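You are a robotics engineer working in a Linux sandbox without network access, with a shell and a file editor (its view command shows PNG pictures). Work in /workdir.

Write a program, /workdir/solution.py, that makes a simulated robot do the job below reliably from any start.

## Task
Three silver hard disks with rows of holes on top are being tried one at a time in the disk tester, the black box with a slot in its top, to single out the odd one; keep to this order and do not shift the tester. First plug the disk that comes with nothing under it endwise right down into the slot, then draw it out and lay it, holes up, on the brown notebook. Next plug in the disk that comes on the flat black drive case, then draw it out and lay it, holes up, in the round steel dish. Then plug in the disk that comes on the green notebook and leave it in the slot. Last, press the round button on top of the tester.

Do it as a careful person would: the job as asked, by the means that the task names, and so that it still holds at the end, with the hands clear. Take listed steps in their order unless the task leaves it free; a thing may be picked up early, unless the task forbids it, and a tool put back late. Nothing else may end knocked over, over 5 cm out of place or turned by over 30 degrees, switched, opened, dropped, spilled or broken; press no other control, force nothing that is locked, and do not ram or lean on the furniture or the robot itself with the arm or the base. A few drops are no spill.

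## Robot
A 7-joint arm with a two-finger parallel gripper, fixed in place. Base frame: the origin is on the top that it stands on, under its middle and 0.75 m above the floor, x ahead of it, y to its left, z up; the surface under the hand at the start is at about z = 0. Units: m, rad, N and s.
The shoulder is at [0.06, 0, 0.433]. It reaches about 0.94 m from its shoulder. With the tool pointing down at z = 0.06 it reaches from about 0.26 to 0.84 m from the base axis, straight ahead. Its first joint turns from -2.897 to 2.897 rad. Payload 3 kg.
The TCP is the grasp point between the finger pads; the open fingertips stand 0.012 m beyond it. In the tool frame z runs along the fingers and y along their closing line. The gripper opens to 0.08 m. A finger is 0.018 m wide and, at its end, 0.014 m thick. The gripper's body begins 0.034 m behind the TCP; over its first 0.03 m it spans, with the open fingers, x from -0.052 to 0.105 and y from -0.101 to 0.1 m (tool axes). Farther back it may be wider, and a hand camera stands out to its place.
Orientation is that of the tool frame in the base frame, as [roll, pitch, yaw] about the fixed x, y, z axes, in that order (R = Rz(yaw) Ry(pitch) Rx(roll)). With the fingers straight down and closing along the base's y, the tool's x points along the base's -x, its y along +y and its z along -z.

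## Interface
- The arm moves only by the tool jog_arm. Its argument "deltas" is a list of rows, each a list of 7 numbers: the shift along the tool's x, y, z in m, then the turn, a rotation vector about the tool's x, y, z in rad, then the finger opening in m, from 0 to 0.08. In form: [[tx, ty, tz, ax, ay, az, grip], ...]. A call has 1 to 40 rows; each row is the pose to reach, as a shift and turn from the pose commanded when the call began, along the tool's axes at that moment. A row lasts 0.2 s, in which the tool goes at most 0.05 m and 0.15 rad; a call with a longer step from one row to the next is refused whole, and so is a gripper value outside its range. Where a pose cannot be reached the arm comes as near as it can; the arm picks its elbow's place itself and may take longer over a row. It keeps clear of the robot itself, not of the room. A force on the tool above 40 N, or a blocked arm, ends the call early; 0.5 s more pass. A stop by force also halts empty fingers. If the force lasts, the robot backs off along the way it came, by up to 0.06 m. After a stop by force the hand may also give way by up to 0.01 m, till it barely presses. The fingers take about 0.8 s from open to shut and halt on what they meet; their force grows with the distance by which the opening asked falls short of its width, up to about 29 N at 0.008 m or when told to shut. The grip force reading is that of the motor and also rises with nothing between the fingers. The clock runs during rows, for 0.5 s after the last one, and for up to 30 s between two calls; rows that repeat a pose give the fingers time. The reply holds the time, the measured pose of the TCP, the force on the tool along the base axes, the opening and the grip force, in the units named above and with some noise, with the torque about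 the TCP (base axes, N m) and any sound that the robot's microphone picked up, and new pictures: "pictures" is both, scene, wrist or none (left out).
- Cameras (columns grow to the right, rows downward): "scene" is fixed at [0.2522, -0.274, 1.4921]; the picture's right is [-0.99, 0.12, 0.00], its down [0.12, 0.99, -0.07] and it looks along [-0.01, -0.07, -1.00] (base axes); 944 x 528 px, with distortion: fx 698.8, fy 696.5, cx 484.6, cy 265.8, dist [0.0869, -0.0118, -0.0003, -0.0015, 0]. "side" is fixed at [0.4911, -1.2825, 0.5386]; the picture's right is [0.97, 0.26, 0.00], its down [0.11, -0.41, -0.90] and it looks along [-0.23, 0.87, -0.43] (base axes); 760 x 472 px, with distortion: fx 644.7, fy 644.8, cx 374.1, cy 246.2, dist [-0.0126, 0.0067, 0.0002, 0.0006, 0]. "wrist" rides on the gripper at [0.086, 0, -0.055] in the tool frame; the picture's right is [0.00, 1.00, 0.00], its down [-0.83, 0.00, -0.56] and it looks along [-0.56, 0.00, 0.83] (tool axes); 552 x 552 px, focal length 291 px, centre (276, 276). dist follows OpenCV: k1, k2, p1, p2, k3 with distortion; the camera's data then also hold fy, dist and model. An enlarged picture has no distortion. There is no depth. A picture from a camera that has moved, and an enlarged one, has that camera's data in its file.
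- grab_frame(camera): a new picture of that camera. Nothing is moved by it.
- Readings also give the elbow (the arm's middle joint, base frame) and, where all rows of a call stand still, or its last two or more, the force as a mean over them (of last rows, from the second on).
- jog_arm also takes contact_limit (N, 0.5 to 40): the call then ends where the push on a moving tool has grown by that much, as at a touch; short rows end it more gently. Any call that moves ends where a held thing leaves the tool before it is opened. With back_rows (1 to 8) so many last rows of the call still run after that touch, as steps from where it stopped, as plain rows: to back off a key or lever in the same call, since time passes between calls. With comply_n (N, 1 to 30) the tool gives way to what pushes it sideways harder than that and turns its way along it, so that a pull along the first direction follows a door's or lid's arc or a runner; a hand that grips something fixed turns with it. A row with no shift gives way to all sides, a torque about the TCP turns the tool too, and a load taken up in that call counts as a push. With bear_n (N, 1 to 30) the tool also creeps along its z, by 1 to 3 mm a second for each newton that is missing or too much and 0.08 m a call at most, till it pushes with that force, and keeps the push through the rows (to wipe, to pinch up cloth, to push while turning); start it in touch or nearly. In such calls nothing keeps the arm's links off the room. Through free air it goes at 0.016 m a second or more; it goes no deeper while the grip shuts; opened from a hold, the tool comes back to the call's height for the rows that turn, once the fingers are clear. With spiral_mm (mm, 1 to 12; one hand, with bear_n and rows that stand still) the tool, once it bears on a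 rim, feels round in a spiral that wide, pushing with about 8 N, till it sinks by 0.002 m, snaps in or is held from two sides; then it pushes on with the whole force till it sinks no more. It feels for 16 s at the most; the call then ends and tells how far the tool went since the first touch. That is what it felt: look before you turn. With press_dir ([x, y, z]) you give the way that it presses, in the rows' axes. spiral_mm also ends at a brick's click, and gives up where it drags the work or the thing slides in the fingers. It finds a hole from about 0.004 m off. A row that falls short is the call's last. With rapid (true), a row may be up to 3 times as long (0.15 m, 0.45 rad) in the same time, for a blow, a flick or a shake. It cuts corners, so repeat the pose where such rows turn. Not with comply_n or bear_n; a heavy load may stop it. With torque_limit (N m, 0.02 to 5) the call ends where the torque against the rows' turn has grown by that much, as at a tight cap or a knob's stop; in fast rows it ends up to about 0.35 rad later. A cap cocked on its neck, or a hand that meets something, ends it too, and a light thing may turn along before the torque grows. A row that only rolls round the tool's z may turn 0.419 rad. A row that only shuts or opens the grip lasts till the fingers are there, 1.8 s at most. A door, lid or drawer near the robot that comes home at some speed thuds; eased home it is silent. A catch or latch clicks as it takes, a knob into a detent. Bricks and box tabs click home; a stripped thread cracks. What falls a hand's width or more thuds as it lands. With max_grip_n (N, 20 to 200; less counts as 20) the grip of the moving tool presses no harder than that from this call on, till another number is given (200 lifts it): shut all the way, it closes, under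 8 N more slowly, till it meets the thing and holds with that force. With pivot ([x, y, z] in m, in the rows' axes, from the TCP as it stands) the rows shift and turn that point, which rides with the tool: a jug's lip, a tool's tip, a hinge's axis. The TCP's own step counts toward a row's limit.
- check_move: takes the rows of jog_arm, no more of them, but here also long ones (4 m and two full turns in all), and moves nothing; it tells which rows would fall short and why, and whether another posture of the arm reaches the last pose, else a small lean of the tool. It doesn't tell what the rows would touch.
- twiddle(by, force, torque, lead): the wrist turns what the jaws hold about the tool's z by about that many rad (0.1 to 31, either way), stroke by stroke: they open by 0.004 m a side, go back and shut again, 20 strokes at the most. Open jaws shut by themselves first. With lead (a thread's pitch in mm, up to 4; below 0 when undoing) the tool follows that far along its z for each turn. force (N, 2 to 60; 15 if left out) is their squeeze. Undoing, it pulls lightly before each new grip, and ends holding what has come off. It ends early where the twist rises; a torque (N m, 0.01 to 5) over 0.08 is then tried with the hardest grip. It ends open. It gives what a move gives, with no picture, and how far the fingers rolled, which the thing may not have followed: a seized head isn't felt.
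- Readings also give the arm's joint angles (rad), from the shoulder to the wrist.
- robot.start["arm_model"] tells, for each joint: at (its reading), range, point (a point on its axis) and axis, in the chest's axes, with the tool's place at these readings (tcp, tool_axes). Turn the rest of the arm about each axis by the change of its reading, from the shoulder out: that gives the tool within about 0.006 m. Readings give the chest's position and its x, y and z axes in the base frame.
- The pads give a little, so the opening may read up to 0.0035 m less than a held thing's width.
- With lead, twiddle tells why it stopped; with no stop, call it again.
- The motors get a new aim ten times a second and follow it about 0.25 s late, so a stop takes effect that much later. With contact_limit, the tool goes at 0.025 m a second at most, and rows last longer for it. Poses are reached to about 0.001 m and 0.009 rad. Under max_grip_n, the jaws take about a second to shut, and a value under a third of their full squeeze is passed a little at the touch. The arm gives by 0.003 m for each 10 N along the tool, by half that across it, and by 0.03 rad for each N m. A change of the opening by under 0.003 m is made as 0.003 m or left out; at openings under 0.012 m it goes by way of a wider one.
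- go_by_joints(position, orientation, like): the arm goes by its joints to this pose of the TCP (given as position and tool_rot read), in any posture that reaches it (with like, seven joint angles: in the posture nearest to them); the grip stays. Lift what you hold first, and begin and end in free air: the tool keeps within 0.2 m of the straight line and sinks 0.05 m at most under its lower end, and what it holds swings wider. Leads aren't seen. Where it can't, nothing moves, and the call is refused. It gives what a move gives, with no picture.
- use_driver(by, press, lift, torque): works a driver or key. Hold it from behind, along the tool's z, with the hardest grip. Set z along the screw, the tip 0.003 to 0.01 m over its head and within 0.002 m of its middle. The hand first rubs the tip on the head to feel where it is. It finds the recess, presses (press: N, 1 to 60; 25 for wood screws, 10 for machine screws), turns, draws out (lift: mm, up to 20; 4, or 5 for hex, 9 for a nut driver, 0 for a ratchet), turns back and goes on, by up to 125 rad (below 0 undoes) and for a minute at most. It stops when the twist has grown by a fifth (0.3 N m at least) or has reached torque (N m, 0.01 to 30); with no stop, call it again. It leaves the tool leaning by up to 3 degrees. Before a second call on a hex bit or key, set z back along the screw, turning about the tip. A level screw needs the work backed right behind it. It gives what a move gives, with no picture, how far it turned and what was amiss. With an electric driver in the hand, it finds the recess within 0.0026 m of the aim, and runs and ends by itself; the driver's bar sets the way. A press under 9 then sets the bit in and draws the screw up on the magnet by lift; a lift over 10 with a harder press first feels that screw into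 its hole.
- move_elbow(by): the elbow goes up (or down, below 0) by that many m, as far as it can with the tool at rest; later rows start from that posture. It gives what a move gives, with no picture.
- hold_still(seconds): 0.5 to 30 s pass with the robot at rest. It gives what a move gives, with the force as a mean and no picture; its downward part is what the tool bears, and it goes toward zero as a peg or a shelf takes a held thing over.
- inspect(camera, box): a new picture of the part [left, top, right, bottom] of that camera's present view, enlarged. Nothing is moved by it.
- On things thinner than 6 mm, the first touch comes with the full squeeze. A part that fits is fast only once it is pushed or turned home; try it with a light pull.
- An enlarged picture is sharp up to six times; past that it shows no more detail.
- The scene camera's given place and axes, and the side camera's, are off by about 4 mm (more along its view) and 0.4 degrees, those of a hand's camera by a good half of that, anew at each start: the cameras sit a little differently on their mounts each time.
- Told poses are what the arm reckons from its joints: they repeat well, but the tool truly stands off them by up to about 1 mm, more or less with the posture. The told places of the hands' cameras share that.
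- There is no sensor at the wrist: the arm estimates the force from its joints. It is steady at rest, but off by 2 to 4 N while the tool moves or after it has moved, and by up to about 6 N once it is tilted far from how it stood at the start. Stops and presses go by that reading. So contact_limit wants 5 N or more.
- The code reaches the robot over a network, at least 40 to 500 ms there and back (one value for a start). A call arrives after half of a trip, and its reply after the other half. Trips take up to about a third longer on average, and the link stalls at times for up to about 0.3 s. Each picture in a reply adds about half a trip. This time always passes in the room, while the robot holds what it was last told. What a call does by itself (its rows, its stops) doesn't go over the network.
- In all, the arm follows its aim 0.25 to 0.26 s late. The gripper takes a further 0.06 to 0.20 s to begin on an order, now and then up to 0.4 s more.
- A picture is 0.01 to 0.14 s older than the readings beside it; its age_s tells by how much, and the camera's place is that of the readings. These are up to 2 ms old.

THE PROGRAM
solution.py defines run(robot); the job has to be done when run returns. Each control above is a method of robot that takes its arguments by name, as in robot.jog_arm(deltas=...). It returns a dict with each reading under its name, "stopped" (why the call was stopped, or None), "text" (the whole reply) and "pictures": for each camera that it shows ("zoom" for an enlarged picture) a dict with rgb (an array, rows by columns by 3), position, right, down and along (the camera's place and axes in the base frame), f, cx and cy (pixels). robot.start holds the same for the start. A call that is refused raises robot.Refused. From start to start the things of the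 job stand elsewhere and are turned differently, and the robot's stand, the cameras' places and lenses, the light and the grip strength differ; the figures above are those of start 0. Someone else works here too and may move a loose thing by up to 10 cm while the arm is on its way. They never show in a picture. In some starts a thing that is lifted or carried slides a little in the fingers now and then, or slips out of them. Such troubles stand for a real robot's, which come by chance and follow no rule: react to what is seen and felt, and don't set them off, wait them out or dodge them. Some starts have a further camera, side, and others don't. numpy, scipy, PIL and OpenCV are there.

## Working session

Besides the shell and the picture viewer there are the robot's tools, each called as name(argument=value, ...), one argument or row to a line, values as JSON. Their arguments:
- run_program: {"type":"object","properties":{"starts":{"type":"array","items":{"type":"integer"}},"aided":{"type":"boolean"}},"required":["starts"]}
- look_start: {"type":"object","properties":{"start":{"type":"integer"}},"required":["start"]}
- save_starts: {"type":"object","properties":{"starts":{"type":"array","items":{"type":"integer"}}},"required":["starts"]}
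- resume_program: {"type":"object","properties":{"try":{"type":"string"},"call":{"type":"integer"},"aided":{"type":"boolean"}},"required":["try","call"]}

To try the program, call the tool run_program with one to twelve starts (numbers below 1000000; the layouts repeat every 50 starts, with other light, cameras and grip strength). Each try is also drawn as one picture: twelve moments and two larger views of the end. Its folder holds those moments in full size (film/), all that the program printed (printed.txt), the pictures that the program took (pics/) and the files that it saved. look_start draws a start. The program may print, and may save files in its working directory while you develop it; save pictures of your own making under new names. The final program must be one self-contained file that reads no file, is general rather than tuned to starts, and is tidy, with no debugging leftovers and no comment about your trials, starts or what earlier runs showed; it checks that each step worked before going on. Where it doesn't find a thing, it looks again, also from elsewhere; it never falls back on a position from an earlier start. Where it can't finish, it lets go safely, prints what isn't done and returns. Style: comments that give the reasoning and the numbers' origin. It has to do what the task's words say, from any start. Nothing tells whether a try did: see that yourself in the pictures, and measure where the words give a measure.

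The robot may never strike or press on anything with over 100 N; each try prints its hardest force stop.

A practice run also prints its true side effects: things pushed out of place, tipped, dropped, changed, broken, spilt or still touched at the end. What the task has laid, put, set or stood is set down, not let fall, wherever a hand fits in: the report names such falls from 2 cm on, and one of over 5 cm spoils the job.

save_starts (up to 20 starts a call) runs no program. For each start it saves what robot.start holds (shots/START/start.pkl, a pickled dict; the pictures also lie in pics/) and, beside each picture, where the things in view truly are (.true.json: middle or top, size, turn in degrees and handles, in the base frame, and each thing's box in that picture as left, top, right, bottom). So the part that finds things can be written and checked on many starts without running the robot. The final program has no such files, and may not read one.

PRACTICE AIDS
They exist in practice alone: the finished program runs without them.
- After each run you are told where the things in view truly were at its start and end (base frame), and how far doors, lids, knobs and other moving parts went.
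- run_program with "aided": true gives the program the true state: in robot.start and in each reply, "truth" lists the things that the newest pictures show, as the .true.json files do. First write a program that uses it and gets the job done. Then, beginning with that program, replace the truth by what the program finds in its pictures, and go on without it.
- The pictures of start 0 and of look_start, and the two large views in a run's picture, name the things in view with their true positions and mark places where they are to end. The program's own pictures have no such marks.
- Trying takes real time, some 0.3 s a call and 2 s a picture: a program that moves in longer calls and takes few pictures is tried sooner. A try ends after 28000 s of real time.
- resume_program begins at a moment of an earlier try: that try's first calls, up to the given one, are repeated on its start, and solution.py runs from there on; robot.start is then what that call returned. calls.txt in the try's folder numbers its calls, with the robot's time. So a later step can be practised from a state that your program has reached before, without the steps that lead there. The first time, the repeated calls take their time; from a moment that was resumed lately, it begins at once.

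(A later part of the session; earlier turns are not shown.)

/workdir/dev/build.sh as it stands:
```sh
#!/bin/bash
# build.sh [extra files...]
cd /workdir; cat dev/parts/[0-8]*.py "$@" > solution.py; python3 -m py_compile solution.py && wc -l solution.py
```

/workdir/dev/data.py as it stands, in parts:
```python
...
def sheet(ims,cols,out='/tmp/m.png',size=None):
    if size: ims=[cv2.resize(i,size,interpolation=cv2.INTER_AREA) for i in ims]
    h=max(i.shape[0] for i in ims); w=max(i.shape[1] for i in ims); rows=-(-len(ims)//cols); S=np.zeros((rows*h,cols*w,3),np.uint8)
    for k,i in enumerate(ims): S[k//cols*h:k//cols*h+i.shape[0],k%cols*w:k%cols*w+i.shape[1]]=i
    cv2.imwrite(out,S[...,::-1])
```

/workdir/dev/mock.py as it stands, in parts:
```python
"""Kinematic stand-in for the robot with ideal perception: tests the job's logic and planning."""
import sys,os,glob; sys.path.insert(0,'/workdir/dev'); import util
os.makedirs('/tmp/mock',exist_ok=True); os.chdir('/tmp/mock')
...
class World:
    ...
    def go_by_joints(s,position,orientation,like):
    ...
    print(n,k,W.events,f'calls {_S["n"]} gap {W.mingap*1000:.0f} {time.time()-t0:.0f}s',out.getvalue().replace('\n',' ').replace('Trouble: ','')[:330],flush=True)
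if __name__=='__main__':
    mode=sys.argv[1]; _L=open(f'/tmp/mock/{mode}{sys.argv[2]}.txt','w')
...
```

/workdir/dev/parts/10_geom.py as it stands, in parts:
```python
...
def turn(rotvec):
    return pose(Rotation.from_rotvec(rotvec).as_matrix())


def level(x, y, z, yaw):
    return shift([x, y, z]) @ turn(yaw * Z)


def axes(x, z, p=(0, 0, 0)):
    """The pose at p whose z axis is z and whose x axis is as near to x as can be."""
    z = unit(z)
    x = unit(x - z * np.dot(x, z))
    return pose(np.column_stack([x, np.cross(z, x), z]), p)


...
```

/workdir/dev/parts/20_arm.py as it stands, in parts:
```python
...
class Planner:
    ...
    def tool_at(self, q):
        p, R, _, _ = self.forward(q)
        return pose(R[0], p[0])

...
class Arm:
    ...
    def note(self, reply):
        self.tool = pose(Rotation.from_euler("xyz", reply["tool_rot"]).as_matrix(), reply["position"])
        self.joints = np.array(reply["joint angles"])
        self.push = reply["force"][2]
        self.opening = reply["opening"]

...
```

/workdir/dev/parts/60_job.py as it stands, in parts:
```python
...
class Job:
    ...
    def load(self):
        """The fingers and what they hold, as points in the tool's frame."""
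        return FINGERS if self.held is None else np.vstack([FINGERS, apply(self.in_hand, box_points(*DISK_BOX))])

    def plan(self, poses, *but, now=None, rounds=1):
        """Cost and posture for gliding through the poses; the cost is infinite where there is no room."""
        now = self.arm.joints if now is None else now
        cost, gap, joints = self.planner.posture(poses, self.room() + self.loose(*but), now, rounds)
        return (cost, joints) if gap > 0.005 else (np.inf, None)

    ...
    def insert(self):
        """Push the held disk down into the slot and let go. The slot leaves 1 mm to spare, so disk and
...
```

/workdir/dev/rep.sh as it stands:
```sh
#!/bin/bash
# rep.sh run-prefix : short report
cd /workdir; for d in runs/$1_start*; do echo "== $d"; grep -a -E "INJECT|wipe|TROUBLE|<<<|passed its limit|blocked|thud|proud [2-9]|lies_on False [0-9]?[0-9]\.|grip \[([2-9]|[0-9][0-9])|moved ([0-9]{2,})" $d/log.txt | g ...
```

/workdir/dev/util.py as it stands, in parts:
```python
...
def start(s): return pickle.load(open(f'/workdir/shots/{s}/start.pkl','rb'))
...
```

run_program(
  starts=[2,6,7,8],
  aided=true,
)

```text
start 2: the program ran to its end; ended at 363 s after 276 calls; force stops 0; side effects: none; picture: runs/023_start2/film.png
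truly, at the start (base frame, m): spare disk middle [0.279, -0.216, 0.005], turned 45.0 degrees; disk tester bay top [0.693, 0.057, 0.02], turned -45.0 degrees; brown notebook middle [0.377, -0.067, 0.004], turned -54.0 degrees; spare disk middle [0.386, -0.322, 0.021], turned 45.0 degrees; steel parts dish middle [0.763, -0.153, 0.021], turned 95.0 degrees; spare disk middle [0.506, -0.442, 0.012], turned 45.0 degrees; test button middle [0.695, 0.009, 0.055], slid to -0.0 (shut 0.0, open 0.002); usb stick middle [0.587, 0.29, 0.328], turned 15.0 degrees; paint brush middle [0.721, 0.227, 0.331], turned 41.0 degrees; black power adapter middle [0.542, 0.189, 0.039], turned -45.0 degrees; speaker volume knob middle [0.448, 0.307, 0.222], turned to 0.0 degrees (shut 0.0, open 270.0); disk tester cord middle [0.619, 0.16, 0.031]; sponge middle [0.82, 0.128, 0.339]; usb stick middle [0.672, 0.318, 0.328], turned 55.0 degrees; disk tester middle [0.686, 0.05, 0.028], turned -45.0 degrees; power strip middle [0.539, 0.185, 0.021], turned -45.0 degrees
truly, at the end (base frame, m): spare disk middle [0.762, -0.151, 0.027], turned -60.0 degrees; disk tester bay top [0.693, 0.057, 0.02], turned -45.0 degrees; brown notebook middle [0.377, -0.067, 0.004], turned -54.0 degrees; spare disk middle [0.386, -0.322, 0.021], turned 45.0 degrees; steel parts dish middle [0.763, -0.154, 0.021], turned 95.0 degrees; spare disk middle [0.506, -0.442, 0.012], turned 45.0 degrees; test button middle [0.695, 0.01, 0.055], slid to -0.0 (shut 0.0, open 0.002); disk tester middle [0.686, 0.05, 0.028], turned -45.0 degrees; laptop battery middle [0.58, -0.268, 0.009], turned -40.0 degrees; disk tester cord middle [0.619, 0.16, 0.031]; sponge middle [0.82, 0.128, 0.339]; brown notebook cover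 middle [0.377, -0.067, 0.008], turned to -0.0 degrees (shut 0.0, open 180.0); black power adapter middle [0.542, 0.189, 0.039], turned -45.0 degrees; power strip middle [0.539, 0.185, 0.021], turned -45.0 degrees; spray bottle middle [0.955, 0.036, 0.458], turned 155.0 degrees; external drive middle [0.389, -0.318, 0.008], turned -45.0 degrees
truly, parts that move: test button slides from 0 (shut) to 2 (open) mm: -0 at the start, -0 to -0 on the way, -0 at the end; speaker volume knob turns from 0 (shut) to 270 (open) degrees: 0 at the start, 0 to 0 on the way, 0 at the end; brown notebook cover turns from 0 (shut) to 180 (open) degrees: -0 at the start, -0 to -0 on the way, -0 at the end; green notebook cover turns from 0 (shut) to 180 (open) degrees: -0 at the start, -0 to -0 on the way, -0 at the end; power strip switch turns from -12 (shut) to 12 (open) degrees: -12 at the start, -12 to -12 on the way, -12 at the end
Trouble: injected.
Trouble: injected.
Trouble: injected.

start 6: the program ran to its end; ended at 286 s after 241 calls; force stops 0; side effects: none; picture: runs/023_start6/film.png
truly, at the start (base frame, m): spare disk middle [0.35, 0.045, 0.005], turned 90.0 degrees; disk tester bay top [0.45, 0.53, 0.02], turned 0.0 degrees; brown notebook middle [0.265, 0.232, 0.004], turned -62.0 degrees; spare disk middle [0.5, 0.045, 0.021], turned 90.0 degrees; steel parts dish middle [0.64, 0.375, 0.021], turned 171.0 degrees; spare disk middle [0.67, 0.045, 0.012], turned 90.0 degrees; test button middle [0.485, 0.498, 0.055], slid to -0.0 (shut 0.0, open 0.002); laptop battery middle [0.6, 0.22, 0.009], turned 5.0 degrees; external drive middle [0.5, 0.05, 0.008], turned 0.0 degrees; brown notebook cover middle [0.265, 0.232, 0.008],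 turned to -0.0 degrees (shut 0.0, open 180.0); green notebook cover middle [0.68, 0.03, 0.007], turned to -0.0 degrees (shut 0.0, open 180.0); green notebook middle [0.68, 0.03, 0.003], turned 0.0 degrees; disk tester middle [0.45, 0.52, 0.028], turned 0.0 degrees
truly, at the end (base frame, m): spare disk middle [0.435, 0.205, 0.056], turned -102.0 degrees; disk tester bay top [0.45, 0.531, 0.02], turned 0.0 degrees; brown notebook middle [0.265, 0.232, 0.004], turned -62.0 degrees; spare disk middle [0.5, 0.045, 0.021], turned 90.0 degrees; steel parts dish middle [0.64, 0.375, 0.021], turned 171.0 degrees; spare disk middle [0.67, 0.045, 0.012], turned 90.0 degrees; test button middle [0.485, 0.498, 0.055], slid to -0.0 (shut 0.0, open 0.002); speaker volume knob middle [0.1, 0.534, 0.222], turned to 0.0 degrees (shut 0.0, open 270.0); usb stick middle [0.21, 0.62, 0.328], turned 60.0 degrees; black usb plug middle [0.138, 0.411, 0.004], turned -92.0 degrees; brown notebook cover middle [0.265, 0.232, 0.008], turned to -0.0 degrees (shut 0.0, open 180.0); black power adapter middle [0.25, 0.517, 0.039], turned 0.0 degrees; small white plug middle [0.181, 0.434, 0.004], turned 154.0 degrees; pliers middle [0.118, 0.67, 0.331], turned 80.0 degrees; usb charger middle [0.038, 0.304, 0.014], turned -146.0 degrees; white usb plug middle [0.013, 0.342, 0.014], turned -146.0 degrees
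truly, parts that move: test button slides from 0 (shut) to 2 (open) mm: -0 at the start, -0 to -0 on the way, -0 at the end; brown notebook cover turns from 0 (shut) to 180 (open) degrees: -0 at the start, -0 to -0 on the way, -0 at the end; green notebook cover turns from 0 (shut) to 180 (open) degrees: -0 at the start, -0 to -0 on the way, -0 at the end; speaker volume knob turns from 0 (shut) to 270 (open) degrees: 0 at the start, 0 to 0 on the way, 0 at the end; power strip switch turns from -12 (shut) to 12 (open) degrees: -12 at the start, -12 to -12 on the way, -12 at the end
Trouble: injected.
Trouble: injected.
Trouble: injected.
Trouble: injected.
Trouble: go_by_joints was refused: it found no way there; nothing moved.
Trouble: go_by_joints was refused: it found no way there; nothing moved.
Trouble: go_by_joints was refused: it found no way there; nothing moved.
Trouble: go_by_joints was refused: it found no way there; nothing moved.
Trouble: go_by_joints was refused: it found no way there; nothing moved.
Trouble: go_by_joints was refused: it found no way there; nothing moved.
Trouble: go_by_joints was refused: it found no way there; nothing moved.
Trouble: go_by_joints was refused: it found no way there; nothing moved.
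FAILED at step 4

start 7: the program ran to its end; ended at 259 s after 192 calls; force stops 0; side effects: spare disk was dropped, not set down; spare disk was let fall 7 cm into its place; picture: runs/023_start7/film.png
truly, at the start (base frame, m): spare disk middle [0.35, 0.045, 0.005], turned 90.0 degrees; disk tester bay top [0.45, 0.53, 0.02], turned 0.0 degrees; brown notebook middle [0.216, 0.19, 0.004], turned -34.0 degrees; spare disk middle [0.5, 0.045, 0.021], turned 90.0 degrees; steel parts dish middle [0.691, 0.512, 0.021], turned -138.0 degrees; spare disk middle [0.67, 0.045, 0.012], turned 90.0 degrees; test button middle [0.485, 0.498, 0.055], slid to -0.0 (shut 0.0, open 0.002); laptop battery middle [0.6, 0.22, 0.009], turned 5.0 degrees; external drive middle [0.5, 0.05, 0.008], turned 0.0 degrees; green notebook cover middle [0.68, 0.03, 0.007], turned to -0.0 degrees (shut 0.0, open 180.0); green notebook middle [0.68, 0.03, 0.003], turned 0.0 degrees; disk tester middle [0.45, 0.52, 0.028], turned 0.0 degrees; brown notebook cover middle [0.216, 0.19, 0.008], turned to -0.0 degrees (shut 0.0, open 180.0)
truly, at the end (base frame, m): spare disk middle [0.45, 0.449, 0.056], turned -95.0 degrees; disk tester bay top [0.45, 0.53, 0.02], turned 0.0 degrees; brown notebook middle [0.216, 0.19, 0.004], turned -34.0 degrees; spare disk middle [0.502, 0.045, 0.021], turned 89.0 degrees; steel parts dish middle [0.691, 0.512, 0.021], turned -138.0 degrees; spare disk middle [0.67, 0.045, 0.012], turned 90.0 degrees; test button middle [0.485, 0.498, 0.055], slid to -0.0 (shut 0.0, open 0.002); speaker volume knob middle [0.1, 0.534, 0.222], turned to 0.0 degrees (shut 0.0, open 270.0); usb stick middle [0.21, 0.62, 0.328], turned 60.0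 degrees; pliers middle [0.118, 0.67, 0.331], turned 80.0 degrees; usb charger middle [0.038, 0.304, 0.014], turned -146.0 degrees; white usb plug middle [0.013, 0.342, 0.014], turned -146.0 degrees; black usb plug middle [0.138, 0.411, 0.004], turned -92.0 degrees; black usb cable middle [0.078, 0.461, 0.002]; small white plug middle [0.181, 0.434, 0.004], turned 154.0 degrees; black power adapter middle [0.25, 0.517, 0.039], turned 0.0 degrees
truly, parts that move: test button slides from 0 (shut) to 2 (open) mm: -0 at the start, -0 to -0 on the way, -0 at the end; green notebook cover turns from 0 (shut) to 180 (open) degrees: -0 at the start, -0 to -0 on the way, -0 at the end; brown notebook cover turns from 0 (shut) to 180 (open) degrees: -0 at the start, -0 to -0 on the way, -0 at the end; power strip switch turns from -12 (shut) to 12 (open) degrees: -12 at the start, -12 to -12 on the way, -12 at the end; speaker volume knob turns from 0 (shut) to 270 (open) degrees: 0 at the start, 0 to 0 on the way, 0 at the end
Trouble: injected.
Trouble: something is in the way of the fingers at the first disk.
Trouble: something is in the way of the fingers at the first disk.
Trouble: injected.
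Trouble: go_by_joints was refused: it found no way there; nothing moved.
Trouble: go_by_joints was refused: it found no way there; nothing moved.
Trouble: go_by_joints was refused: it found no way there; nothing moved.
Trouble: go_by_joints was refused: it found no way there; nothing moved.
Trouble: go_by_joints was refused: it found no way there; nothing moved.
Trouble: go_by_joints was refused: it found no way there; nothing moved.
FAILED at step 3

start 8: the program ran to its end; ended at 484 s after 365 calls; force stops 0; side effects: none; picture: runs/023_start8/film.png
truly, at the start (base frame, m): spare disk middle [0.279, -0.216, 0.005], turned 45.0 degrees; disk tester bay top [0.693, 0.057, 0.02], turned -45.0 degrees; brown notebook middle [0.358, -0.025, 0.004], turned 20.0 degrees; spare disk middle [0.385, -0.322, 0.021], turned 45.0 degrees; steel parts dish middle [0.818, -0.078, 0.021], turned -118.0 degrees; spare disk middle [0.506, -0.442, 0.012], turned 45.0 degrees; test button middle [0.695, 0.009, 0.055], slid to -0.0 (shut 0.0, open 0.002); disk tester middle [0.686, 0.05, 0.028], turned -45.0 degrees; brown notebook cover middle [0.358, -0.025, 0.008], turned to -0.0 degrees (shut 0.0, open 180.0); laptop battery middle [0.58, -0.268, 0.009], turned -40.0 degrees; disk tester cord middle [0.619, 0.16, 0.031]; black power adapter middle [0.542, 0.189, 0.039], turned -45.0 degrees; sponge middle [0.82, 0.127, 0.339]; power strip middle [0.539, 0.185, 0.021], turned -45.0 degrees; paint brush middle [0.721, 0.226, 0.331], turned 41.0 degrees; usb stick middle [0.587, 0.29, 0.328], turned 15.0 degrees
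truly, at the end (base frame, m): spare disk middle [0.816, -0.078, 0.027], turned -1.0 degrees; brown notebook middle [0.359, -0.025, 0.004], turned 20.0 degrees; spare disk middle [0.384, -0.322, 0.021], turned 45.0 degrees; steel parts dish middle [0.818, -0.079, 0.021], turned -118.0 degrees; spare disk middle [0.506, -0.442, 0.012], turned 45.0 degrees; test button middle [0.695, 0.009, 0.055], slid to -0.0 (shut 0.0, open 0.002); disk tester middle [0.686, 0.049, 0.028], turned -45.0 degrees; sponge middle [0.82, 0.127, 0.339]; disk tester cord middle [0.619, 0.16, 0.031]; laptop battery middle [0.58, -0.268, 0.009], turned -40.0 degrees; spray bottle middle [0.955, 0.035, 0.458], turned 155.0 degrees; black power adapter middle [0.542, 0.189, 0.039], turned -45.0 degrees; paint brush middle [0.721, 0.226, 0.331], turned 41.0 degrees; power strip middle [0.539, 0.185, 0.021], turned -45.0 degrees; power strip switch middle [0.604, 0.25, 0.045], turned to -12.0 degrees (shut -12.0, open 12.0); power strip cord middle [0.685, 0.313, 0.042]
truly, parts that move: test button slides from 0 (shut) to 2 (open) mm: -0 at the start, -0 to -0 on the way, -0 at the end; brown notebook cover turns from 0 (shut) to 180 (open) degrees: -0 at the start, -0 to -0 on the way, -0 at the end; green notebook cover turns from 0 (shut) to 180 (open) degrees: -0 at the start, -0 to -0 on the way, -0 at the end; power strip switch turns from -12 (shut) to 12 (open) degrees: -12 at the start, -12 to -12 on the way, -12 at the end; speaker volume knob turns from 0 (shut) to 270 (open) degrees: 0 at the start, 0 to 0 on the way, 0 at the end
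Trouble: the disk slipped out of the fingers.
Trouble: something is in the way of the fingers at the first disk.
Trouble: injected.
Trouble: injected.
```

```bash
cd /workdir; sed -i 's/"TROUBLE|<<<|/"INJECT|wipe|TROUBLE|<<<|/' dev/rep.sh; dev/rep.sh 023 130 60 | grep -v injected
```

```text
== runs/023_start2
[ 47 56] INJECT at [ -36. -506.6 167.1] go_by_joints
[ 50 59] TROUBLE in sight : first is not where it was pic 21 scores []
[120 153] INJECT at [ -97.4 -490.1 106.7] jog_arm
[123 156] TROUBLE in sight : first is not where it was pic 41 scores []
[172 225] INJECT at [ -91.3 -476.9 144. ] go_by_joints
[175 228] sight first pic 57 moved 207.2 at [-132.1 -545. 11.2] err [-1.2 0.9 0. ] tilt 0.0/0
== runs/023_start6
[ 42 44] sight first pic 24 moved 63.0 at [ -89.1 -543.5 12.1] err [-0. 1.6 0.1] tilt 0.0/0
[ 84 106] INJECT at [-191.3 -382.2 151. ] go_by_joints
[ 87 109] sight first pic 35 moved 181.0 at [-154.4 -354.7 7.5] err [-0.4 0.3 -0.4] tilt 172.4/172
[ 87 109] grip [2]
[109 140] INJECT at [ -90.6 -477.2 144.2] go_by_joints
[112 143] sight first pic 40 moved 66.4 at [-100.5 -491.3 53.2] err [-1.6 -1.8 -0. ] tilt 87.8/90
[153 198] INJECT at [ -0.1 -3.8 144.1] jog_arm
[155 199] sight first pic 50 0.80 moved 39.8 at [-2.9 5.5 72.8] err [ 0.2 0.3 -2.2] tilt 90.0/90
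[172 221] INJECT at [ 18.7 -324.8 145.7] go_by_joints
[175 224] TROUBLE in sight : first is not where it was pic 55 scores []
[184 236] TROUBLE in travel : go_by_joints was refused: it found no way there; nothing moved pic 60 scores []
[186 237] TROUBLE in sight : first is not where it was pic 61 scores []
[192 237] TROUBLE in travel : go_by_joints was refused: it found no way there; nothing moved pic 66 scores []
[194 244] TROUBLE in sight : first is not where it was pic 67 scores []
[200 244] TROUBLE in travel : go_by_joints was refused: it found no way there; nothing moved pic 72 scores []
[202 251] TROUBLE in sight : first is not where it was pic 73 scores []
[208 251] TROUBLE in travel : go_by_joints was refused: it found no way there; nothing moved pic 78 scores []
[210 258] TROUBLE in sight : first is not where it was pic 79 scores []
[216 258] TROUBLE in travel : go_by_joints was refused: it found no way there; nothing moved pic 84 scores []
[218 265] TROUBLE in sight : first is not where it was pic 85 scores []
[224 265] TROUBLE in travel : go_by_joints was refused: it found no way there; nothing moved pic 90 scores []
[226 272] TROUBLE in sight : first is not where it was pic 91 scores []
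[232 272] TROUBLE in travel : go_by_joints was refused: it found no way there; nothing moved pic 96 scores []
[234 279] TROUBLE in sight : first is not where it was pic 97 scores []
[240 279] TROUBLE in travel : go_by_joints was refused: it found no way there; nothing moved pic 102 scores []
== runs/023_start7
[ 48 63] INJECT at [ -71.6 -429.7 134.4] go_by_joints
[ 51 66] sight first pic 24 moved 249.2 at [ -46.6 -425.8 3.6] err [-0.3 -1.1 1.6] tilt 180.0/180
[ 51 66] grip [15]
[ 60 78] TROUBLE in pick : something is in the way of the fingers at first pic 27 scores []
[ 62 82] grip [19]
[ 72 94] TROUBLE in pick : something is in the way of the fingers at first pic 30 scores []
[ 74 97] grip [20]
[ 92 123] grip [2]
[137 195] INJECT at [ -0.2 -82.2 156.5] go_by_joints
[140 198] TROUBLE in sight : first is not where it was pic 47 scores []
[151 214] TROUBLE in travel : go_by_joints was refused: it found no way there; nothing moved pic 52 scores []
[153 216] TROUBLE in sight : first is not where it was pic 53 scores []
[159 216] TROUBLE in travel : go_by_joints was refused: it found no way there; nothing moved pic 58 scores []
[161 224] TROUBLE in sight : first is not where it was pic 59 scores []
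[167 224] TROUBLE in travel : go_by_joints was refused: it found no way there; nothing moved pic 64 scores []
[169 233] TROUBLE in sight : first is not where it was pic 65 scores []
[175 233] TROUBLE in travel : go_by_joints was refused: it found no way there; nothing moved pic 70 scores []
[177 242] TROUBLE in sight : first is not where it was pic 71 scores []
[183 242] TROUBLE in travel : go_by_joints was refused: it found no way there; nothing moved pic 76 scores []
[185 251] TROUBLE in sight : first is not where it was pic 77 scores []
[191 251] TROUBLE in travel : go_by_joints was refused: it found no way there; nothing moved pic 82 scores []
== runs/023_start8
[ 45 53] TROUBLE in travel : the disk slipped out of the fingers pic 20 scores []
[ 48 56] sight first pic 21 moved 232.6 at [ 25.5 -382.9 22.1] err [0.5 1.3 2.3] tilt 14.1/14
[ 48 56] grip [8]
[ 57 68] TROUBLE in pick : something is in the way of the fingers at first pic 24 scores []
[ 68 87] wipe [-26. 15. 0.] 7.8
[ 78 104] wipe [-15. 26. 0.] 7.8
[ 88 123] wipe [ 0. 30. 0.] 7.8
[ 92 127] sight first pic 27 moved 20.5 at [ -48.7 -363.2 12. ] err [ 1. -0.3 0. ] tilt 0.0/0
[ 92 127] grip [7]
[282 383] INJECT at [-100.9 -489.7 107.8] jog_arm
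[285 386] TROUBLE in sight : first is not where it was pic 77 scores []
[318 415] search first wrist pic 104 [0.76, 0.75, 0.45, 0.43, 0.52, 0.42, 0.37, 0.37, 0.36, 0.43, 0.76, 0.76, 0.47] -> [(0.76, [28
[335 448] INJECT at [ -94. -476.7 144.6] jog_arm
[338 451] sight first pic 109 moved 65.2 at [ -97.5 -481.8 53.6] err [-0.9 0.5 0.6] tilt 90.0/90
```

```bash
cd /workdir; cat > dev/pics.py <<'EOF'
import sys; sys.path.insert(0,'/workdir/dev'); from data import *
import json
def files(run): return [f for f in sorted(glob.glob(f'/workdir/runs/{run}/pics/*.png')) if not f.split('/')[-1].startswith('000')]
def pic(run,n):
    f=files(run)[n-1]; p=json.load(open(f[:-4]+'.json')); p['rgb']=cv2.imread(f)[...,::-1].copy(); p['file']=f; return p
if __name__=='__main__':
    ims=[]
    for a in sys.argv[2:]:
        r,ns=a.split(':')
        for n in ns.split(','):
            im=cv2.resize(pic(r,int(n))['rgb'],(420,420),interpolation=cv2.INTER_AREA); cv2.putText(im,f'{r[-7:]}:{n}',(3,14),0,.5,(255,255,0)); ims.append(im)
    sheet(ims,int(sys.argv[1]))
EOF
python3 dev/pics.py 4 023_start6:35,55 023_start7:24,27,47 023_start2:21,41 023_start8:21,24,77,104,105; grep -a -E "^\[(1[23][0-9]|14[0-9]) " runs/023_start2/log.txt | cut -c1-190 | head -22
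```

```text
[120   153]     INJECT at [ -97.4 -490.1  106.7] jog_arm
[120   153]     TROUBLE in set_down : injected pic 40 scores []
[120   153]  recover
[123   156]   search the first disk wrist pic 41 [0.68, 0.57, 0.54, 0.49, 0.57, 0.56, 0.37, 0.49, 0.41, 0.36, 0.63, 0.56, 0.52] -> []
[123   156]   TROUBLE in sight : the first disk is not where it was pic 41 scores []
[123   156]   find the first disk
[126   156]    search the first disk scene pic 44 [0.35, 0.62, 0.83] -> [(0.83, [286.0, -215.0, 55.0], 'err [1.5 2.1 3.9] tilt 90.3/90')]
[126   156]  lay the first disk the brown notebook
[126   156]   lies_on False 171.9 z 36.9 lean 90.0
[126   156]   pick the first disk
[126   156]    grip [0]
[129   167]    travel [ -90.8 -474.7  152.1] q [-0.6  0.4  0.1  2.5 -0.7  1.2 -3.3] gap 95 
[130   167]    sight the first disk pic 45 0.94 moved 5.1 at [ -94.3 -483.6   52.2] err [-1.   0.4 -0. ] tilt 90.0/90
[132   168]    sight the first disk pic 46 0.96 moved 0.7 at [ -93.9 -483.1   52.3] err [-0.4  0.4  0.1] tilt 90.0/90
[134   172]    lower False left 0.3 F -1.4
[135   172]    sight the first disk pic 47 0.97 moved 0.2 at [ -93.8 -483.    52.2] err [-0.2  0.4 -0. ] tilt 90.0/90
[138   175]    look pic 48 0.96 in hand [ 0.1 -0.7  0.5] [ 0.2  0.1 -0. ] err [-0.   0.4 -0.2] tilt 89.9/90
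[143   186]   travel [ -15.6 -277.   127. ] q [-0.1  0.5 -0.   2.2 -0.5  1.  -0.4] gap 97 carry Ymin -411 Xmax -16 zmax 153
[144   186]   look pic 49 0.97 in hand [0.1 0.6 0.5] [0.1 0.1 0.1] err [ 0.1  0.3 -0.5] tilt 0.3/0
[144   186]   sight the brown notebook pic 49 0.99 moved 3.8 at [-134.7 -312.     1.3] err [0.1 0.2 0.1]
[145   189]   travel [-131.3 -288.8   85.2] q [-0.   0.5  0.   2.5 -0.6  0.8 -0.1] gap 87 carry Ymin -289 Xmax -131 zmax 85
[146   191]   set_down
```

View /tmp/m.png

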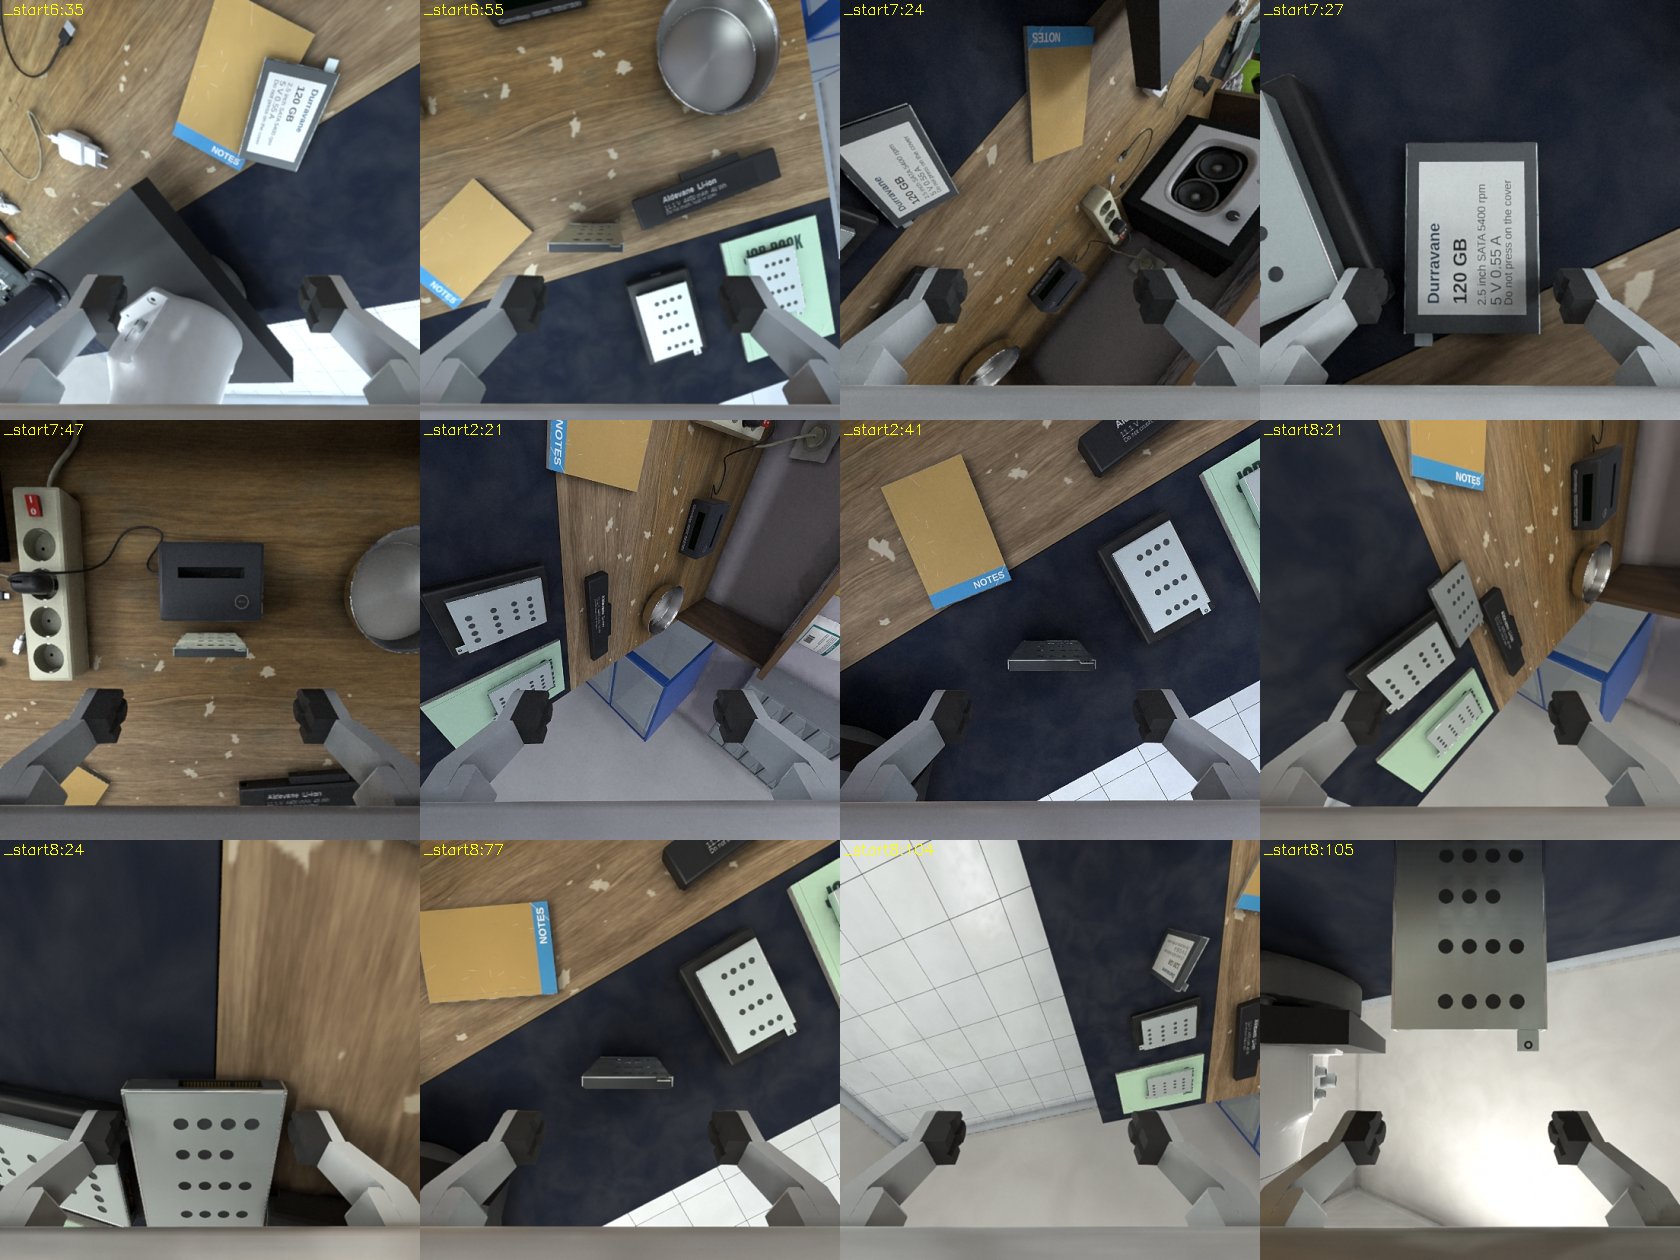

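```bash
cd /workdir; awk -F'[][]' '{split($2,a," "); if (a[1]>=170 && a[1]<=193) print}' runs/023_start6/log.txt | cut -c1-200; grep -n -i -B3 -A1 refus runs/023_start6/calls.txt | head -12; python3 - <<'EOF'
import sys; sys.path.insert(0,'/workdir/dev'); from env import *
for n in (0,1,2,6,7,11):
    st=util.start(n); print(n, st['position'], st['tool_rot'], st['joint angles'])
EOF
```

```text
[172   221]    INJECT at [  18.7 -324.8  145.7] go_by_joints
[172   221]    TROUBLE in travel : injected pic 54 scores []
[172   221]  recover
[175   224]   search the first disk wrist pic 55 [0.73, 0.61, 0.58, 0.4, 0.35, 0.36, 0.34, 0.34, 0.33, 0.32, 0.74, 0.62, 0.58] -> []
[175   224]   TROUBLE in sight : the first disk is not where it was pic 55 scores []
[175   224]   find the first disk
[180   224]    search the first disk scene pic 60 [0.29, 0.65, 0.97, 0.97, 0.61, 0.49, 0.61, 0.38, 0.46, 0.91] -> []
[180   224]    park
[184   236]     TROUBLE in travel : go_by_joints was refused: it found no way there; nothing moved pic 60 scores []
[184   236]  recover
[186   237]   search the first disk wrist pic 61 [0.82, 0.72, 0.72, 0.73, 0.48, 0.48, 0.36, 0.33, 0.33, 0.31, 0.82, 0.43, 0.67] -> []
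[186   237]   TROUBLE in sight : the first disk is not where it was pic 61 scores []
[186   237]   find the first disk
[191   237]    search the first disk scene pic 66 [0.63, 0.65, 0.56, 0.4, 0.41, 0.54, 0.54, 0.59, 0.33, 0.36] -> []
[191   237]    park
[192   237]     TROUBLE in travel : go_by_joints was refused: it found no way there; nothing moved pic 66 scores []
[192   237]  recover
0 [0.2387, -0.3756, 0.344] [3.14, -0.002, 3.14] [-1.121, -0.269, -0.007, 2.609, -0.003, 0.803, -1.122]
1 [0.4022, -0.2198, 0.2818] [-3.141, 0.0, 3.14] [-0.552, -0.155, -0.019, 2.693, -0.005, 0.606, -0.565]
2 [0.5517, 0.0626, 0.2777] [3.142, 0.0, -3.142] [0.115, 0.087, 0.012, 2.405, -0.002, 0.649, 0.127]
6 [0.5137, 0.2223, 0.2848] [-3.142, 0.0, -3.142] [0.463, 0.096, -0.007, 2.368, 0.002, 0.677, 0.456]
7 [0.5157, 0.2174, 0.3334] [3.141, 0.0, -3.142] [0.436, 0.005, 0.009, 2.337, 0.0, 0.801, 0.445]
11 [0.4294, 0.2253, 0.2544] [-3.141, 0.0, 3.141] [0.517, -0.012, 0.031, 2.62, 0.002, 0.534, 0.546]
```

```bash
cd /workdir; sed -n 183,186p runs/023_start6/calls.txt; cat > dev/x1.py <<'EOF'

def run(robot):
    np.set_printoptions(precision=2,suppress=True)
    job=Job(robot); a=job.arm; job.bench=level(.45,.53,0,0); k=job.planner
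    print(a.joints, a.tool[:3,3])
    T=axes(-X,-Z,[0,0.33,0.36])@turn(-(np.pi/2-0.41)*Z)
    c,j=job.plan([T],rounds=5); print(c,j)
    def go(q):
        aim=k.tool_at(q)
        try: robot.go_by_joints(position=aim[:3,3].tolist(),orientation=Rotation.from_matrix(aim[:3,:3]).as_euler('xyz').tolist(),like=q.tolist()); a.note(robot.hold_still(seconds=.5)); print('ok',q,aim[:3,3],a.joints-q)
        except robot.Refused as e: print('NO',q,aim[:3,3],str(e)[:60])
    for q in np.linspace(a.joints,j,5)[1:]: go(q)
    for q4 in (2.6,2.8,2.9,3.0):
      for q2 in (-.9,-.4,0):
        go(np.array([0.3,q2,0,q4,0,q4-q2-np.pi/2-0.7+0*q2 if 0 else 0.9,0]))
EOF
dev/build.sh dev/x1.py
```

```text
183 235.6 s go_by_joints
184 236.8 s jog_arm
185 236.9 s grab_frame
186 238.7 s grab_frame
1417 solution.py
```

resume_program(
  try="023_start6",
  call=184,
)

```text
start 6: the program ran to its end; ended at 274 s after 29 calls; force stops 0; side effects: none; picture: runs/024_start6/film.png
truly, at the start (base frame, m): spare disk middle [0.35, 0.045, 0.005], turned 90.0 degrees; disk tester bay top [0.45, 0.53, 0.02], turned 0.0 degrees; brown notebook middle [0.265, 0.232, 0.004], turned -62.0 degrees; spare disk middle [0.5, 0.045, 0.021], turned 90.0 degrees; steel parts dish middle [0.64, 0.375, 0.021], turned 171.0 degrees; spare disk middle [0.67, 0.045, 0.012], turned 90.0 degrees; test button middle [0.485, 0.498, 0.055], slid to -0.0 (shut 0.0, open 0.002); laptop battery middle [0.6, 0.22, 0.009], turned 5.0 degrees; external drive middle [0.5, 0.05, 0.008], turned 0.0 degrees; brown notebook cover middle [0.265, 0.232, 0.008], turned to -0.0 degrees (shut 0.0, open 180.0); green notebook cover middle [0.68, 0.03, 0.007], turned to -0.0 degrees (shut 0.0,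 open 180.0); green notebook middle [0.68, 0.03, 0.003], turned 0.0 degrees; disk tester middle [0.45, 0.52, 0.028], turned 0.0 degrees
truly, at the end (base frame, m): spare disk middle [0.435, 0.205, 0.056], turned -102.0 degrees; disk tester bay top [0.45, 0.531, 0.02], turned 0.0 degrees; brown notebook middle [0.265, 0.232, 0.004], turned -62.0 degrees; spare disk middle [0.5, 0.045, 0.021], turned 90.0 degrees; steel parts dish middle [0.64, 0.375, 0.021], turned 171.0 degrees; spare disk middle [0.67, 0.045, 0.012], turned 90.0 degrees; test button middle [0.485, 0.498, 0.055], slid to -0.0 (shut 0.0, open 0.002); brown notebook cover middle [0.265, 0.232, 0.008], turned to -0.0 degrees (shut 0.0, open 180.0); external drive middle [0.5, 0.05, 0.008], turned 0.0 degrees; usb charger middle [0.038, 0.304, 0.014], turned -146.0 degrees; white usb plug middle [0.013, 0.342, 0.014], turned -146.0 degrees; mobile phone middle [-0.15, 0.124, 0.004], turned 0.0 degrees; black usb plug middle [0.138, 0.411, 0.004], turned -92.0 degrees; small white plug middle [0.181, 0.434, 0.004], turned 154.0 degrees
truly, parts that move: test button slides from 0 (shut) to 2 (open) mm: -0 at the start, -0 to -0 on the way, -0 at the end; brown notebook cover turns from 0 (shut) to 180 (open) degrees: -0 at the start, -0 to -0 on the way, -0 at the end; green notebook cover turns from 0 (shut) to 180 (open) degrees: -0 at the start, -0 to -0 on the way, -0 at the end; speaker volume knob turns from 0 (shut) to 270 (open) degrees: 0 at the start, 0 to 0 on the way, 0 at the end; power strip switch turns from -12 (shut) to 12 (open) degrees: -12 at the start, -12 to -12 on the way, -12 at the end
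[ 0.34 -0.59  0.99  2.72  0.3   0.93 -0.85] [0.19 0.33 0.32]
1.7499796958102387 [ 0.75 -1.    0.99  2.76  0.84  1.23 -0.08]
ok [ 0.44 -0.69  0.99  2.73  0.44  1.01 -0.66] [0.15 0.33 0.33] [ 0.01  0.   -0.    0.   -0.01 -0.01  0.  ]
NO [ 0.54 -0.79  0.99  2.74  0.57  1.08 -0.46] [0.1  0.33 0.34] it found no way there; nothing moved
NO [ 0.64 -0.9   0.99  2.75  0.71  1.16 -0.27] [0.05 0.33 0.35] it found no way there; nothing moved
NO [ 0.75 -1.    0.99  2.76  0.84  1.23 -0.08] [0.   0.33 0.36] it found no way there; nothing moved
ok [ 0.3 -0.9  0.   2.6  0.   0.9  0. ] [0.42 0.11 0.59] [-0.01  0.    0.01 -0.    0.    0.   -0.  ]
ok [ 0.3 -0.4  0.   2.6  0.   0.9  0. ] [0.45 0.12 0.39] [-0.01 -0.    0.01  0.    0.01 -0.   -0.01]
ok [0.3 0.  0.  2.6 0.  0.9 0. ] [0.4  0.11 0.24] [-0.02 -0.    0.02  0.    0.   -0.   -0.  ]
ok [ 0.3 -0.9  0.   2.8  0.   0.9  0. ] [0.39 0.1  0.48] [-0.02 -0.    0.02  0.    0.02  0.   -0.02]
ok [ 0.3 -0.4  0.   2.8  0.   0.9  0. ] [0.37 0.1  0.31] [-0.03 -0.    0.03  0.    0.02  0.   -0.01]
ok [0.3 0.  0.  2.8 0.  0.9 0. ] [0.3  0.07 0.19] [-0.04  0.    0.04  0.    0.   -0.    0.  ]
ok [ 0.3 -0.9  0.   2.9  0.   0.9  0. ] [0.37 0.1  0.43] [-0.01 -0.    0.01  0.    0.01  0.   -0.01]
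ok [ 0.3 -0.4  0.   2.9  0.   0.9  0. ] [0.33 0.08 0.28] [-0.02 -0.01  0.02  0.    0.01 -0.   -0.01]
ok [0.3 0.  0.  2.9 0.  0.9 0. ] [0.25 0.06 0.18] [-0.02  0.    0.02 -0.    0.    0.   -0.01]
ok [ 0.3 -0.9  0.   3.   0.   0.9  0. ] [0.34 0.09 0.38] [-0.02 -0.    0.02  0.    0.02  0.   -0.02]
ok [ 0.3 -0.4  0.   3.   0.   0.9  0. ] [0.28 0.07 0.24] [-0.02 -0.    0.03  0.    0.02 -0.   -0.01]
ok [0.3 0.  0.  3.  0.  0.9 0. ] [0.19 0.04 0.17] [-0.03 -0.01  0.04  0.   -0.    0.    0.  ]
```

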